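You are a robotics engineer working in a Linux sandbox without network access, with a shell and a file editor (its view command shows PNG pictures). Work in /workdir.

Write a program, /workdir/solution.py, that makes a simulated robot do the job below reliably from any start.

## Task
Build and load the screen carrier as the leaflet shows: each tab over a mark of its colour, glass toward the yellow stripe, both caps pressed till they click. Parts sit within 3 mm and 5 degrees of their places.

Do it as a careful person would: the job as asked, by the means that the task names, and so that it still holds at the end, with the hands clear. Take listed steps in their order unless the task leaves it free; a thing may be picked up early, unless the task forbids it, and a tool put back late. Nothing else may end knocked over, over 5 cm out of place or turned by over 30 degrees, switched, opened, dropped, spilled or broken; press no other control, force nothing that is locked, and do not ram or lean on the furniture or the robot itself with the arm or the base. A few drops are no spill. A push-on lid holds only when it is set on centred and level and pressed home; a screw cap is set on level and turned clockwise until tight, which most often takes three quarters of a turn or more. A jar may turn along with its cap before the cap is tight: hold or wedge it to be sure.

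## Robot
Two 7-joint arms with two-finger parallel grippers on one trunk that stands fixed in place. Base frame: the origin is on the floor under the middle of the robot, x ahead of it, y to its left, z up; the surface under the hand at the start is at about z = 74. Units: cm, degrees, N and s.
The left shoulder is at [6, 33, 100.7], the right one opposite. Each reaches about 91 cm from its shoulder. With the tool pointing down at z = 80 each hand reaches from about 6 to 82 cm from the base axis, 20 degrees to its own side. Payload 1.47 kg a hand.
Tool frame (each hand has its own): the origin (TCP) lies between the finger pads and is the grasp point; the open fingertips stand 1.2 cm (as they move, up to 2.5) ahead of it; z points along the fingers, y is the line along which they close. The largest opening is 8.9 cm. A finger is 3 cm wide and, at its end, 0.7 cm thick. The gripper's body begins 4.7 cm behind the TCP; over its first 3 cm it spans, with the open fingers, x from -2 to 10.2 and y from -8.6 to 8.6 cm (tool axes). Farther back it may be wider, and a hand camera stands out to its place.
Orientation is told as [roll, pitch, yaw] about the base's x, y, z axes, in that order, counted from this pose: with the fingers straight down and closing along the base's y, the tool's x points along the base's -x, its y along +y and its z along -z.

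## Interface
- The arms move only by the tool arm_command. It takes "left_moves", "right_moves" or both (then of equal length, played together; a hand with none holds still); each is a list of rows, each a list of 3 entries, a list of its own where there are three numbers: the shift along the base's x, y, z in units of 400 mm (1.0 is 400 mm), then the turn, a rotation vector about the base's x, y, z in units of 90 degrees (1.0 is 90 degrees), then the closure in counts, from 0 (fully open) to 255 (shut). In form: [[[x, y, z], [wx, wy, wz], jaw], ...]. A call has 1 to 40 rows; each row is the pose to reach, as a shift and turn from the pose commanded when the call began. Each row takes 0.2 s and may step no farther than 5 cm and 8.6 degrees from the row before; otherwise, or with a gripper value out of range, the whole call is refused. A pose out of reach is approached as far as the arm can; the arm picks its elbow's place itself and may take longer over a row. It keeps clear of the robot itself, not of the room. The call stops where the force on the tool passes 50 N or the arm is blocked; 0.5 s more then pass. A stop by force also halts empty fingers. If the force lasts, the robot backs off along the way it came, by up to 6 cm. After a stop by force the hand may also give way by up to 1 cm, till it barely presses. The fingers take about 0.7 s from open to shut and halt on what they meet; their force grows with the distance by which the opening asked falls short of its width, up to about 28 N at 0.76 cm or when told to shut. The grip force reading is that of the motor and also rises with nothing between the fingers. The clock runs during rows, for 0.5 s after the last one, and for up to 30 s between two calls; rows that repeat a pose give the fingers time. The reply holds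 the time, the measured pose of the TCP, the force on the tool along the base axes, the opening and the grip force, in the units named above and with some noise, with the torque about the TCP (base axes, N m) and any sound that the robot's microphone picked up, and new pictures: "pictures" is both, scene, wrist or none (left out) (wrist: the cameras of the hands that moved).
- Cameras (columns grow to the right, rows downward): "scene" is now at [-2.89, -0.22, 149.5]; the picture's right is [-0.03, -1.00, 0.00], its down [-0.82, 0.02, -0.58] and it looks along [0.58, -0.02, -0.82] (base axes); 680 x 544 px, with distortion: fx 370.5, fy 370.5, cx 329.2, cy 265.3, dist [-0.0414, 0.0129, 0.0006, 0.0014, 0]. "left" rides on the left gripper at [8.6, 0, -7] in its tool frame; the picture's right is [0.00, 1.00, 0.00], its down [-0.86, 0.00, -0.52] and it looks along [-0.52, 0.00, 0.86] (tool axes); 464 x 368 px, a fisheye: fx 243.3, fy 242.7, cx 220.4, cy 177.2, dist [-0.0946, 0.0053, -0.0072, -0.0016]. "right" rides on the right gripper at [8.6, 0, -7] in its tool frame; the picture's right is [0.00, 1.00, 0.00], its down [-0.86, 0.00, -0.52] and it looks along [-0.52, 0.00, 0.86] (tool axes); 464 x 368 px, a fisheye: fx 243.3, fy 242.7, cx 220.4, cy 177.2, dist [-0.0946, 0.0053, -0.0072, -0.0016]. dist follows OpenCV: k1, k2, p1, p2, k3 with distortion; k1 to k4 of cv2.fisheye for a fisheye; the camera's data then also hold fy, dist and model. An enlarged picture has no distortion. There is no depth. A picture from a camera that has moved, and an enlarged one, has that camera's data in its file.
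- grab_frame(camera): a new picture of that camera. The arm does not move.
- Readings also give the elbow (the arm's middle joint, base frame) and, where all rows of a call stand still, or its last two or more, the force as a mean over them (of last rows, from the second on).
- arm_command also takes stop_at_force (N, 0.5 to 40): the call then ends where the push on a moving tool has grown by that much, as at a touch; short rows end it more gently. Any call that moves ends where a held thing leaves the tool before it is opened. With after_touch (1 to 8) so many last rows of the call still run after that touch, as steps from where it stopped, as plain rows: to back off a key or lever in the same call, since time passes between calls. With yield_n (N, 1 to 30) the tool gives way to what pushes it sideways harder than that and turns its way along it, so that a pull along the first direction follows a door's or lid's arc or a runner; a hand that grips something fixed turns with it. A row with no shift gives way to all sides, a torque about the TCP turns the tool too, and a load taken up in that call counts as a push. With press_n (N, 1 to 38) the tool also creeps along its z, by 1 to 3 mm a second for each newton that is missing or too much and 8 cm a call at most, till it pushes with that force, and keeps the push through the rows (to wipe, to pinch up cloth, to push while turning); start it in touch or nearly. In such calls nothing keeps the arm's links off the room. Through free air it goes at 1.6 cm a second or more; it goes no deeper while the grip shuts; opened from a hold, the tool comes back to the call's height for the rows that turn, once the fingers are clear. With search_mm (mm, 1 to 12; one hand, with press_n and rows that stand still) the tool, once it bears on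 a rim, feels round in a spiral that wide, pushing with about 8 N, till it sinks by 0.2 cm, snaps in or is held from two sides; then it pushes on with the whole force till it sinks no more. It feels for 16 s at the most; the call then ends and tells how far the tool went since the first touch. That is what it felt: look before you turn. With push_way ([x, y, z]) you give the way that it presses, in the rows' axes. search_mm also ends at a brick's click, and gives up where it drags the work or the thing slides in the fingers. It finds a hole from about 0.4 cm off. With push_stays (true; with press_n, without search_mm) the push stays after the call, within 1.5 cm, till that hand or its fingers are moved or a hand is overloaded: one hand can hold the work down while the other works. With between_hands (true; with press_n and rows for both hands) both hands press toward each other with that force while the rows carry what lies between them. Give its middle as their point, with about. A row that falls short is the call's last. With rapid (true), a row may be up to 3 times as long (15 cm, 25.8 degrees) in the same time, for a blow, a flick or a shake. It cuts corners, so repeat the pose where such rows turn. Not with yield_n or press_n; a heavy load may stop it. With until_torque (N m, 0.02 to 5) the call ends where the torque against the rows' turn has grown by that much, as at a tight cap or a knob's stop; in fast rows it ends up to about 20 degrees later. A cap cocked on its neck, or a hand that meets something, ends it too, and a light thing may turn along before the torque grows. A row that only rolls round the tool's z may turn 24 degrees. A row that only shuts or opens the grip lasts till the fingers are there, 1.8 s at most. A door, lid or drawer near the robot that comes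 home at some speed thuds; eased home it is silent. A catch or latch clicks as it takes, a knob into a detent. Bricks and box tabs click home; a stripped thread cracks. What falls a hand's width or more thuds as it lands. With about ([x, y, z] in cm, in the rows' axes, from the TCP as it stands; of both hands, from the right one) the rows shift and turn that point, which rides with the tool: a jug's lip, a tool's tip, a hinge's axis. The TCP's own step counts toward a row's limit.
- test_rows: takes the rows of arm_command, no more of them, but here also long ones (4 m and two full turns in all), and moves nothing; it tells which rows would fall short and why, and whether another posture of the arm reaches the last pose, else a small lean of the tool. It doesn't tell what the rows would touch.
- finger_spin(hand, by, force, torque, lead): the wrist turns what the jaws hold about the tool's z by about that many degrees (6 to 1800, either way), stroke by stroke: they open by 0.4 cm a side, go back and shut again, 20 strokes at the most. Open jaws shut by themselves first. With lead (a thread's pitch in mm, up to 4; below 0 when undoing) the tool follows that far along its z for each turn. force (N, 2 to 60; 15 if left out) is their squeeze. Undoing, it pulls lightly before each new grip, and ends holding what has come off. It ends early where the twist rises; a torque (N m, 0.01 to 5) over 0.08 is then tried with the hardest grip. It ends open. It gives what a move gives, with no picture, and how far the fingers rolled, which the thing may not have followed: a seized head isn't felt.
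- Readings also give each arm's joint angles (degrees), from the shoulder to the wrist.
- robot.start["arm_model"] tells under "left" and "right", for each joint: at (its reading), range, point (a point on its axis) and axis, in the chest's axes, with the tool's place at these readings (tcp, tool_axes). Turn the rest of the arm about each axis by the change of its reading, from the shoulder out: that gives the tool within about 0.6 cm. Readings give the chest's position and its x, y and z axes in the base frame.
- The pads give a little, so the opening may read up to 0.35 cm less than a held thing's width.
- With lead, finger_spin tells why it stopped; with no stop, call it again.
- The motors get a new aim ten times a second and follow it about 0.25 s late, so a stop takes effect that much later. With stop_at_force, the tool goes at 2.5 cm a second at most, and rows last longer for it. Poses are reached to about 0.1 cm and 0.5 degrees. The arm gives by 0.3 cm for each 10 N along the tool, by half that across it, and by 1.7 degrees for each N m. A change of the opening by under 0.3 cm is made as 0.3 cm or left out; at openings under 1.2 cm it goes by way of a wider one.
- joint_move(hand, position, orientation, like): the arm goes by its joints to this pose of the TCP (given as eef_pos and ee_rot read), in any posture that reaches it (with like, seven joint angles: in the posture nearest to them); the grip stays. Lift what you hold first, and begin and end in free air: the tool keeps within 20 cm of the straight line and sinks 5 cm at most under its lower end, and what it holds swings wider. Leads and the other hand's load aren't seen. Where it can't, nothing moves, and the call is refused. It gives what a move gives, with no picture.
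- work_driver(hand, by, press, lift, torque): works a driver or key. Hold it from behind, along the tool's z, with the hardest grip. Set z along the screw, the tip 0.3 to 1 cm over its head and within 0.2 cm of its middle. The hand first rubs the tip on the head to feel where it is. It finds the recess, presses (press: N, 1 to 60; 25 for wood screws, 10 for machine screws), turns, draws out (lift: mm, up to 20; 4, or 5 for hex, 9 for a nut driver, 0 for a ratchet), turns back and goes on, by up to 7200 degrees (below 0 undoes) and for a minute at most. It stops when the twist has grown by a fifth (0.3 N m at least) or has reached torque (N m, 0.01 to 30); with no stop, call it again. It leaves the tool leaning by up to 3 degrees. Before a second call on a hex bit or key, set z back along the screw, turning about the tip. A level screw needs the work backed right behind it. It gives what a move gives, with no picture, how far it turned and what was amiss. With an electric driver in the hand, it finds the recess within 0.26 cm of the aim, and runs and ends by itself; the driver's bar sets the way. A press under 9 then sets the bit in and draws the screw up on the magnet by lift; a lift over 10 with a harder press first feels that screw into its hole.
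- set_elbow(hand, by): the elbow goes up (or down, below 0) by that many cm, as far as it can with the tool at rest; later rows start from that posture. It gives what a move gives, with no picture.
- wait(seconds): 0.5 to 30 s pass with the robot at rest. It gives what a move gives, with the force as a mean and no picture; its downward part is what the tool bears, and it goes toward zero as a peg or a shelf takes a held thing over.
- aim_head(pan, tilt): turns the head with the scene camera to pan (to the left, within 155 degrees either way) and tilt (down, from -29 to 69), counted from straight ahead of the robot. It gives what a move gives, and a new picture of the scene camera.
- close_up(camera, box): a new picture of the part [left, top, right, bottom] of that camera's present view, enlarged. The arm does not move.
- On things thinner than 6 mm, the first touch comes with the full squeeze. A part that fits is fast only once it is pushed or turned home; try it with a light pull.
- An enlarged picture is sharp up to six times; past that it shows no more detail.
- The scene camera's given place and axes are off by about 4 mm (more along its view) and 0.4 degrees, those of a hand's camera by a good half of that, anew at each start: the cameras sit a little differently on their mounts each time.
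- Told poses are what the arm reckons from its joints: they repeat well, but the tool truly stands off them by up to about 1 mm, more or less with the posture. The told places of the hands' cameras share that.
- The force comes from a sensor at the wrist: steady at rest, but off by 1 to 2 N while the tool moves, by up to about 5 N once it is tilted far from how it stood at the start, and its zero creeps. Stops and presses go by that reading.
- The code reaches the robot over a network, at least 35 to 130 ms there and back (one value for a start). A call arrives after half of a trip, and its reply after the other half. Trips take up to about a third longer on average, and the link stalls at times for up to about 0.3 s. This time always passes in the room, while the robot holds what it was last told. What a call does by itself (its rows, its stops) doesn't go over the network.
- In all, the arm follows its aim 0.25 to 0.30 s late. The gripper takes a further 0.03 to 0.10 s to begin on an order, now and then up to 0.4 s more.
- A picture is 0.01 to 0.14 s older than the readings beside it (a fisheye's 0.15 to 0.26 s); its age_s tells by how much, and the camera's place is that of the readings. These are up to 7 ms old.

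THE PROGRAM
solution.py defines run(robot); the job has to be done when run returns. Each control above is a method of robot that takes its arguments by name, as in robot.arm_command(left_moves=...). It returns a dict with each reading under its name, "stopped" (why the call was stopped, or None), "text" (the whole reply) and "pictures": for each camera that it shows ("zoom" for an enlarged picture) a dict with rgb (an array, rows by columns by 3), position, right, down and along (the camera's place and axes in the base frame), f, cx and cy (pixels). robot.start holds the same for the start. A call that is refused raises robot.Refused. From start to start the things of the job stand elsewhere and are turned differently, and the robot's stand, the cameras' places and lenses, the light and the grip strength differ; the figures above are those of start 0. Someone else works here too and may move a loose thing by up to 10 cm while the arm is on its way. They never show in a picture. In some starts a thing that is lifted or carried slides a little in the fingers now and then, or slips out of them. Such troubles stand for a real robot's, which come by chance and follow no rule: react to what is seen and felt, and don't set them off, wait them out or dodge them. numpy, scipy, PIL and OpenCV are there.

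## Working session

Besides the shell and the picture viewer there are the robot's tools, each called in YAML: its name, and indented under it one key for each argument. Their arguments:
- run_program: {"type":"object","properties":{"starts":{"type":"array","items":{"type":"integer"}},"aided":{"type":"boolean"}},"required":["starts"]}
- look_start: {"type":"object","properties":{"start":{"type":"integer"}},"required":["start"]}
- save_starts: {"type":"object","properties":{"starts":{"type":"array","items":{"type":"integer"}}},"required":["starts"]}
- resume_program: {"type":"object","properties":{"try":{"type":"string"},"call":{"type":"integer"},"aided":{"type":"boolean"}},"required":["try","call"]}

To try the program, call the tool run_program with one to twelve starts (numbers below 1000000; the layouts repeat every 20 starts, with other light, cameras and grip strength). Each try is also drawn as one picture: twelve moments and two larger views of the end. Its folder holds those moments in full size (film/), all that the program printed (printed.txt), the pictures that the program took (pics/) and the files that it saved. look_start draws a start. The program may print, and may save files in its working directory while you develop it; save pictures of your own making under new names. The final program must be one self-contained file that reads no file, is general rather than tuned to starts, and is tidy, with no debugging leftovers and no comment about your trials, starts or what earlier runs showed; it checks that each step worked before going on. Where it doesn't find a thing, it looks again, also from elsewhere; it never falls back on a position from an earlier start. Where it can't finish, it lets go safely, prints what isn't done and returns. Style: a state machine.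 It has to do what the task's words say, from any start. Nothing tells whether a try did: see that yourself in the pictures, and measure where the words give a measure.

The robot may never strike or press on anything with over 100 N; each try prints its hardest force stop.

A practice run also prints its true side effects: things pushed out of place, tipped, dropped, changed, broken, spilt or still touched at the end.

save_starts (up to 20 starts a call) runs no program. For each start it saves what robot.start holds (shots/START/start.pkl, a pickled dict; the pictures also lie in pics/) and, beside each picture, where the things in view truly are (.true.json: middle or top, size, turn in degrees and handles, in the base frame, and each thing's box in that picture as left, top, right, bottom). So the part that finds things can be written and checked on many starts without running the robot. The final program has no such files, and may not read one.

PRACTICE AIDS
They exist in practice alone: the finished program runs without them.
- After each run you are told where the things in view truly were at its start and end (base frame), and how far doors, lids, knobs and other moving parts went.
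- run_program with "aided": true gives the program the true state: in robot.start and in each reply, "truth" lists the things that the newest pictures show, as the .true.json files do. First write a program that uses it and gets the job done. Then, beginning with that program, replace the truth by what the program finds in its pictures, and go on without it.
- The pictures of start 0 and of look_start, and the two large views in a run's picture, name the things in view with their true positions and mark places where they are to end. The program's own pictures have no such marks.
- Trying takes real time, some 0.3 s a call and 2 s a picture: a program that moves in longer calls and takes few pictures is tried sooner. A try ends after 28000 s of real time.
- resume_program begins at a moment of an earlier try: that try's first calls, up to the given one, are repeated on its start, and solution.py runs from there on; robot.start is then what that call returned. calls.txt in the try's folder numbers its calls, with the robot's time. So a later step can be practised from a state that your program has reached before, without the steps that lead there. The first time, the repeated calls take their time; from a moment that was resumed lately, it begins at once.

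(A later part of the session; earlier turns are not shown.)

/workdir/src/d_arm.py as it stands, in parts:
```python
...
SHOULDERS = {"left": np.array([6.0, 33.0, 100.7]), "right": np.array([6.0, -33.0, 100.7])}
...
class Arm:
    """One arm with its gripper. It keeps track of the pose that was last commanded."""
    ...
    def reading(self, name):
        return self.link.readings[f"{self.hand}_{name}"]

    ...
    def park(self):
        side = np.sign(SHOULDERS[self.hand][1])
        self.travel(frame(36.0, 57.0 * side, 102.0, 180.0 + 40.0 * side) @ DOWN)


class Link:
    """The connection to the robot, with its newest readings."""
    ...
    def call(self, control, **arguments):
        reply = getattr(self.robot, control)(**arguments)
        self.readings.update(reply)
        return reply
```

View /workdir/view/b.png

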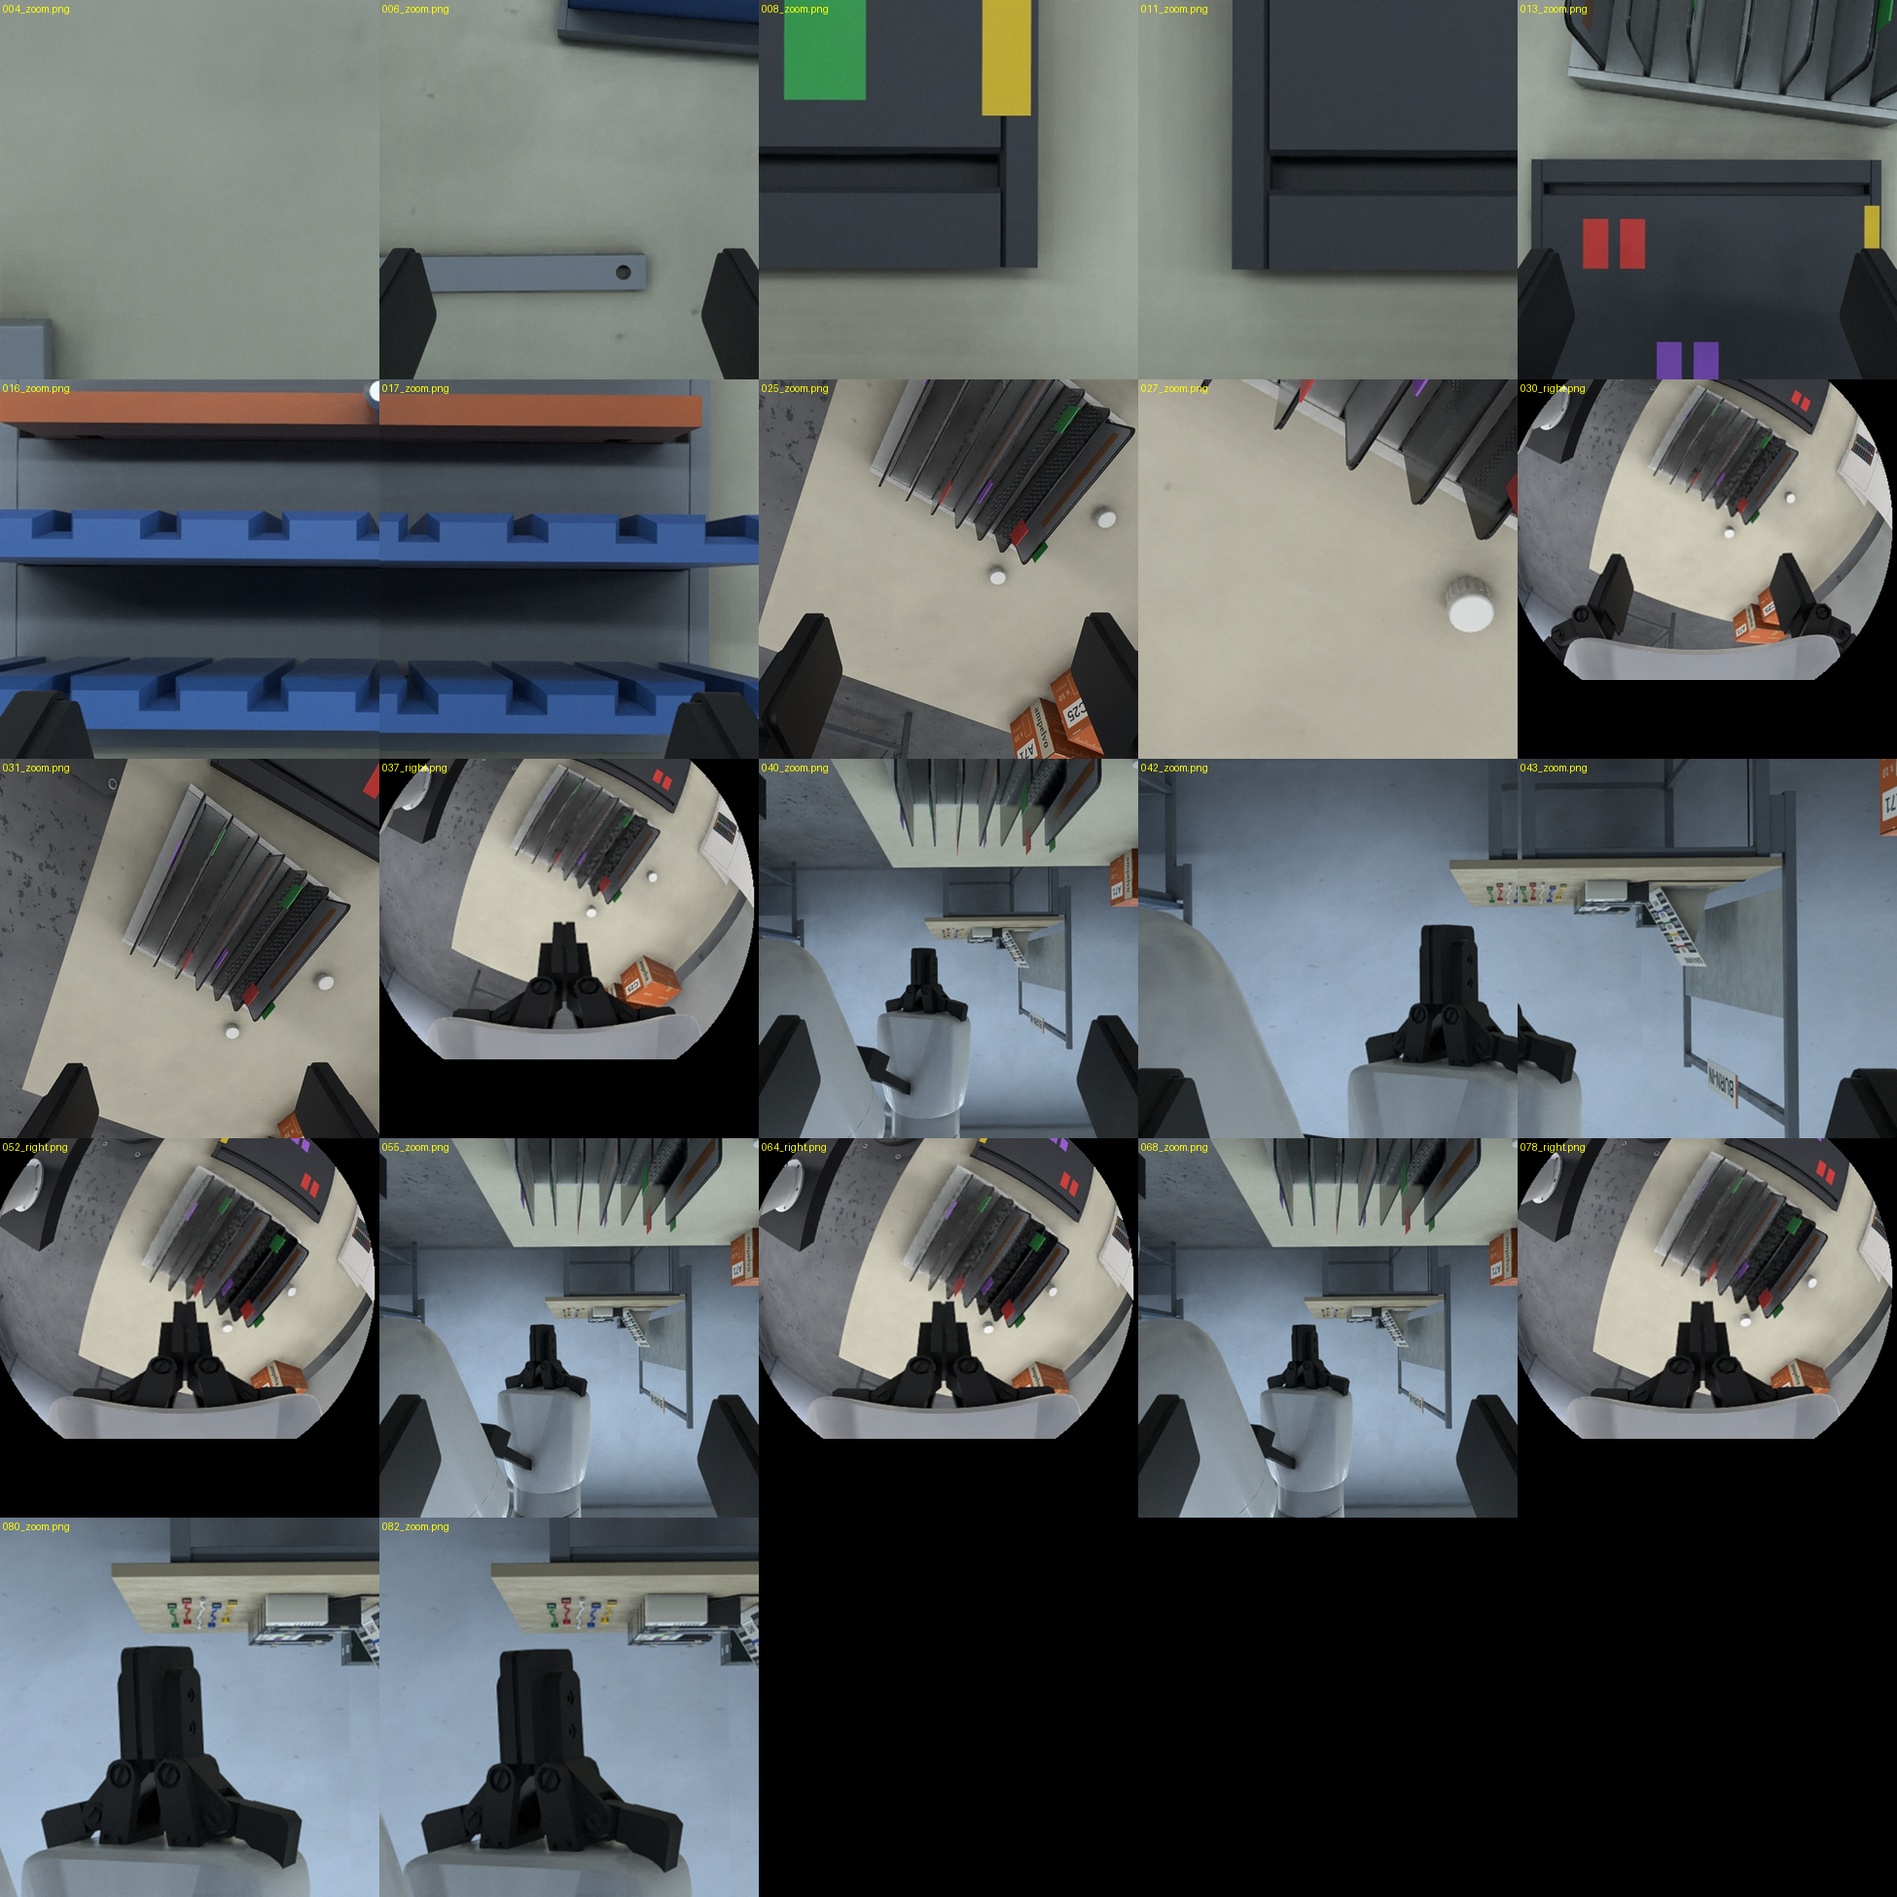

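View /workdir/view/a.png

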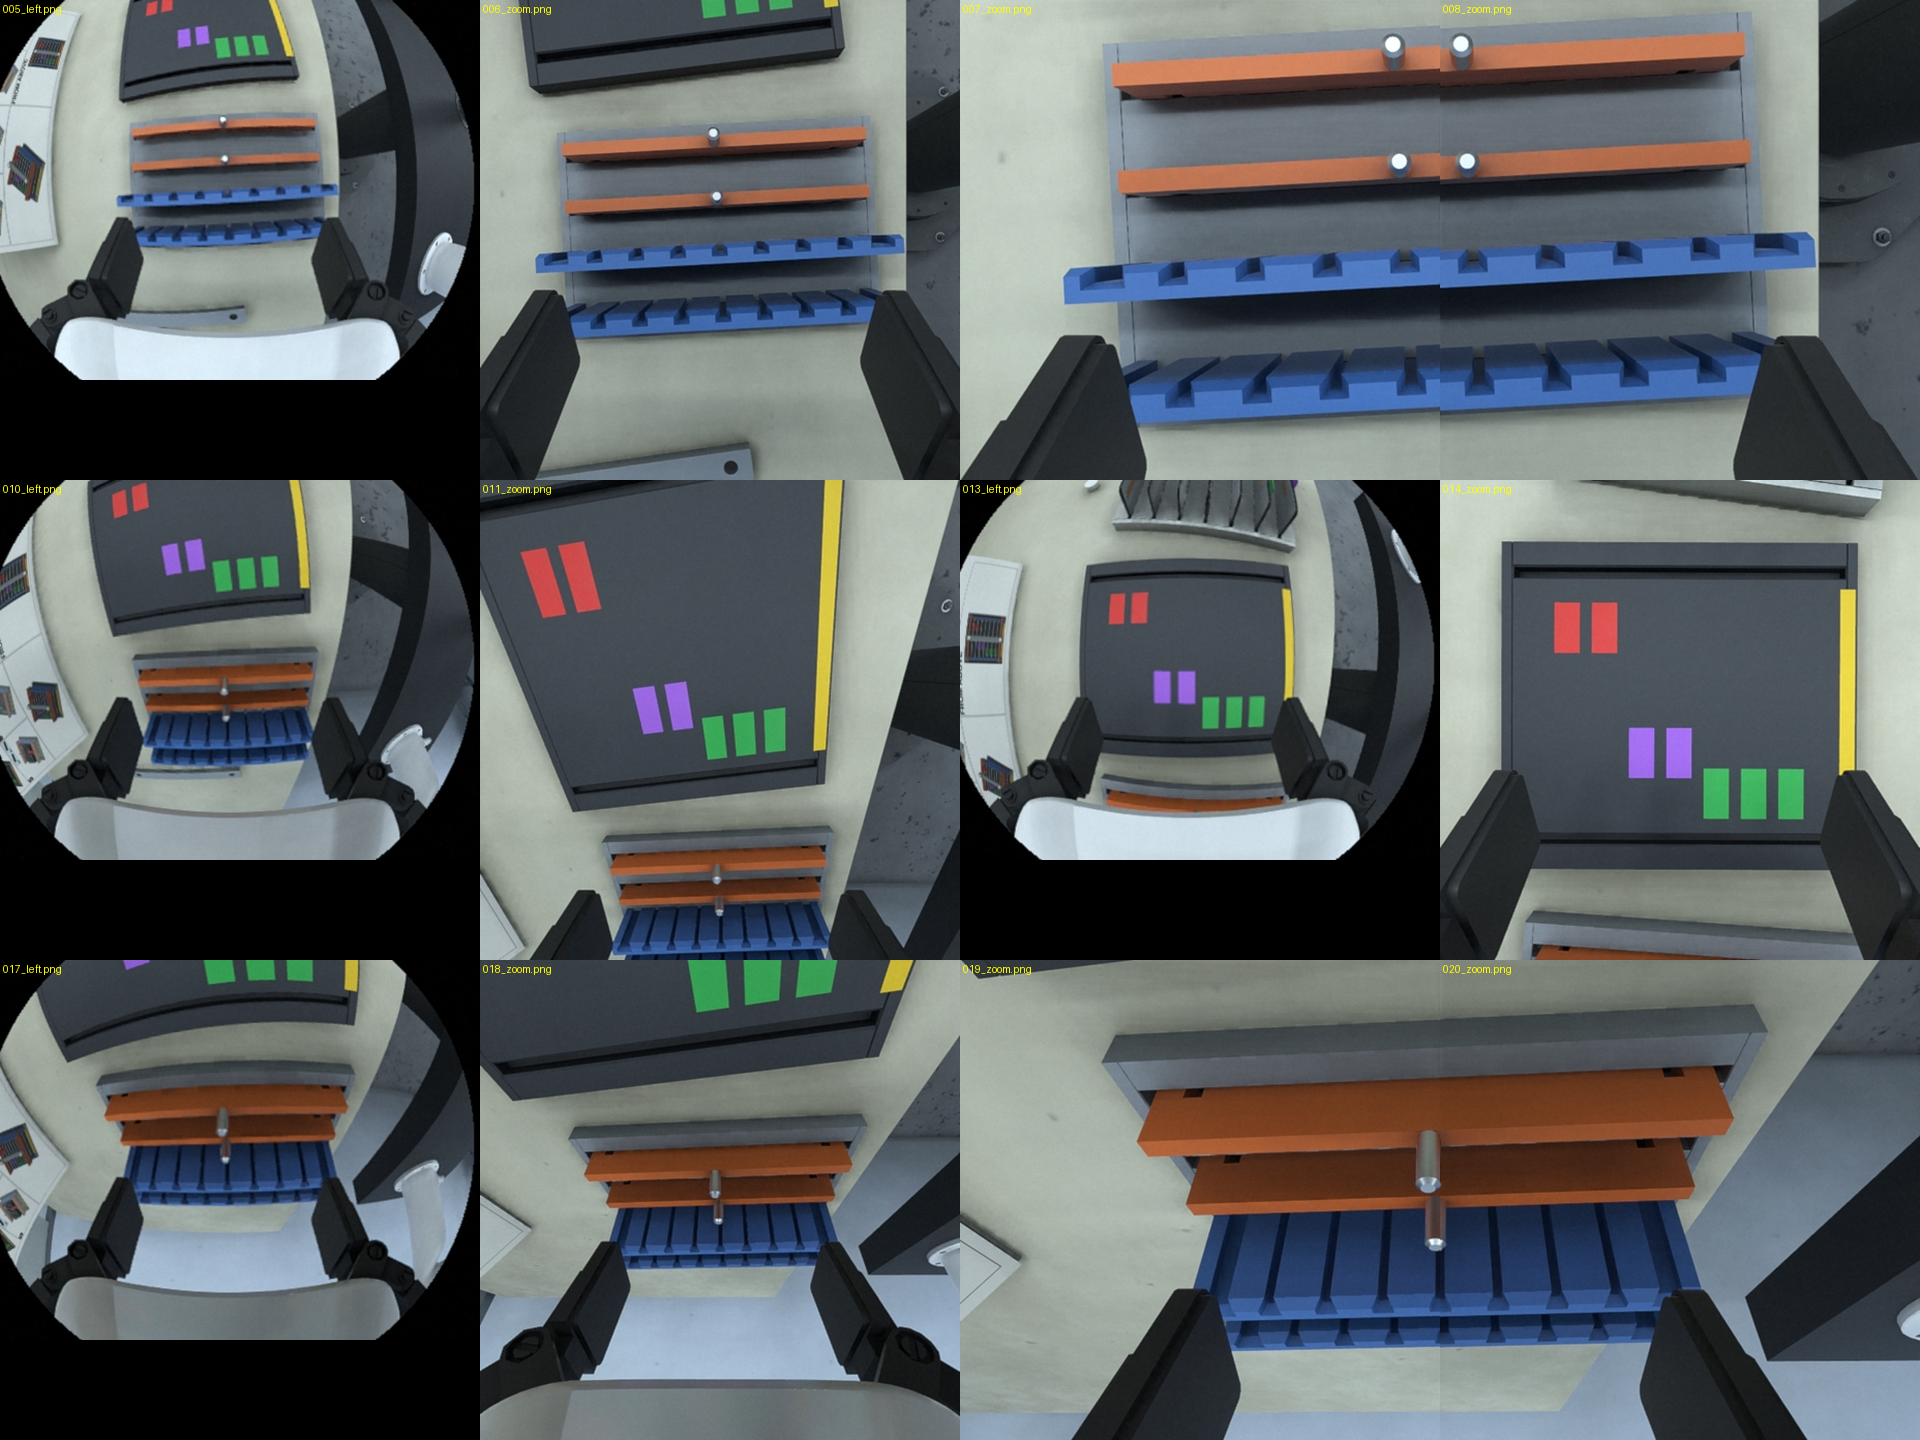

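```bash
cd /workdir; cat > dev/e8.py <<'E'

import pickle
def run(robot):
    link = Link(robot)
    arms = {h: Arm(link, h) for h in SHOULDERS}
    for a in arms.values():
        a.park()
        print(a.hand, a.reading("eef_pos"), a.reading("ee_rot"), a.reading("joint angles"), a.reading("elbow"), link.readings["time"], link.readings["stopped"])
    r = link.call("aim_head", pan=0.0, tilt=48.0)
    pic = r["pictures"]["scene"]
    out = {"scene": pic, "truth": r.get("truth"), "zooms": []}
    def proj(P):
        P = np.array(P) - pic["position"]
        return np.c_[pic["f"] * (P @ pic["right"]) / (P @ pic["along"]) + pic["cx"], pic["f"] * (P @ pic["down"]) / (P @ pic["along"]) + pic["cy"]]
    uv = proj([[30, 62, 74], [30, -62, 74], [105, 0, 80]])
    h, w = pic["rgb"].shape[:2]
    l, rr, t, b = max(0, uv[0, 0]), min(w, uv[1, 0]), max(0, uv[2, 1]), min(h, uv[:2, 1].max())
    print(pic["f"], pic["rgb"].shape, l, rr, t, b)
    for k in range(3):
        box = [int(l + (rr - l) * k / 3 - 4 * (k > 0)), int(t), int(l + (rr - l) * (k + 1) / 3 + 4 * (k < 2)), int(b)]
        z = link.call("close_up", camera="scene", box=box)["pictures"]["zoom"]
        print(box, z["f"], z["cx"], z["cy"], z["rgb"].shape)
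        out["zooms"].append(z)
    pickle.dump(out, open("survey.pkl", "wb"))
E
cat src/a_geometry.py src/d_arm.py dev/e8.py > solution.py
```

```text
(no output)
```

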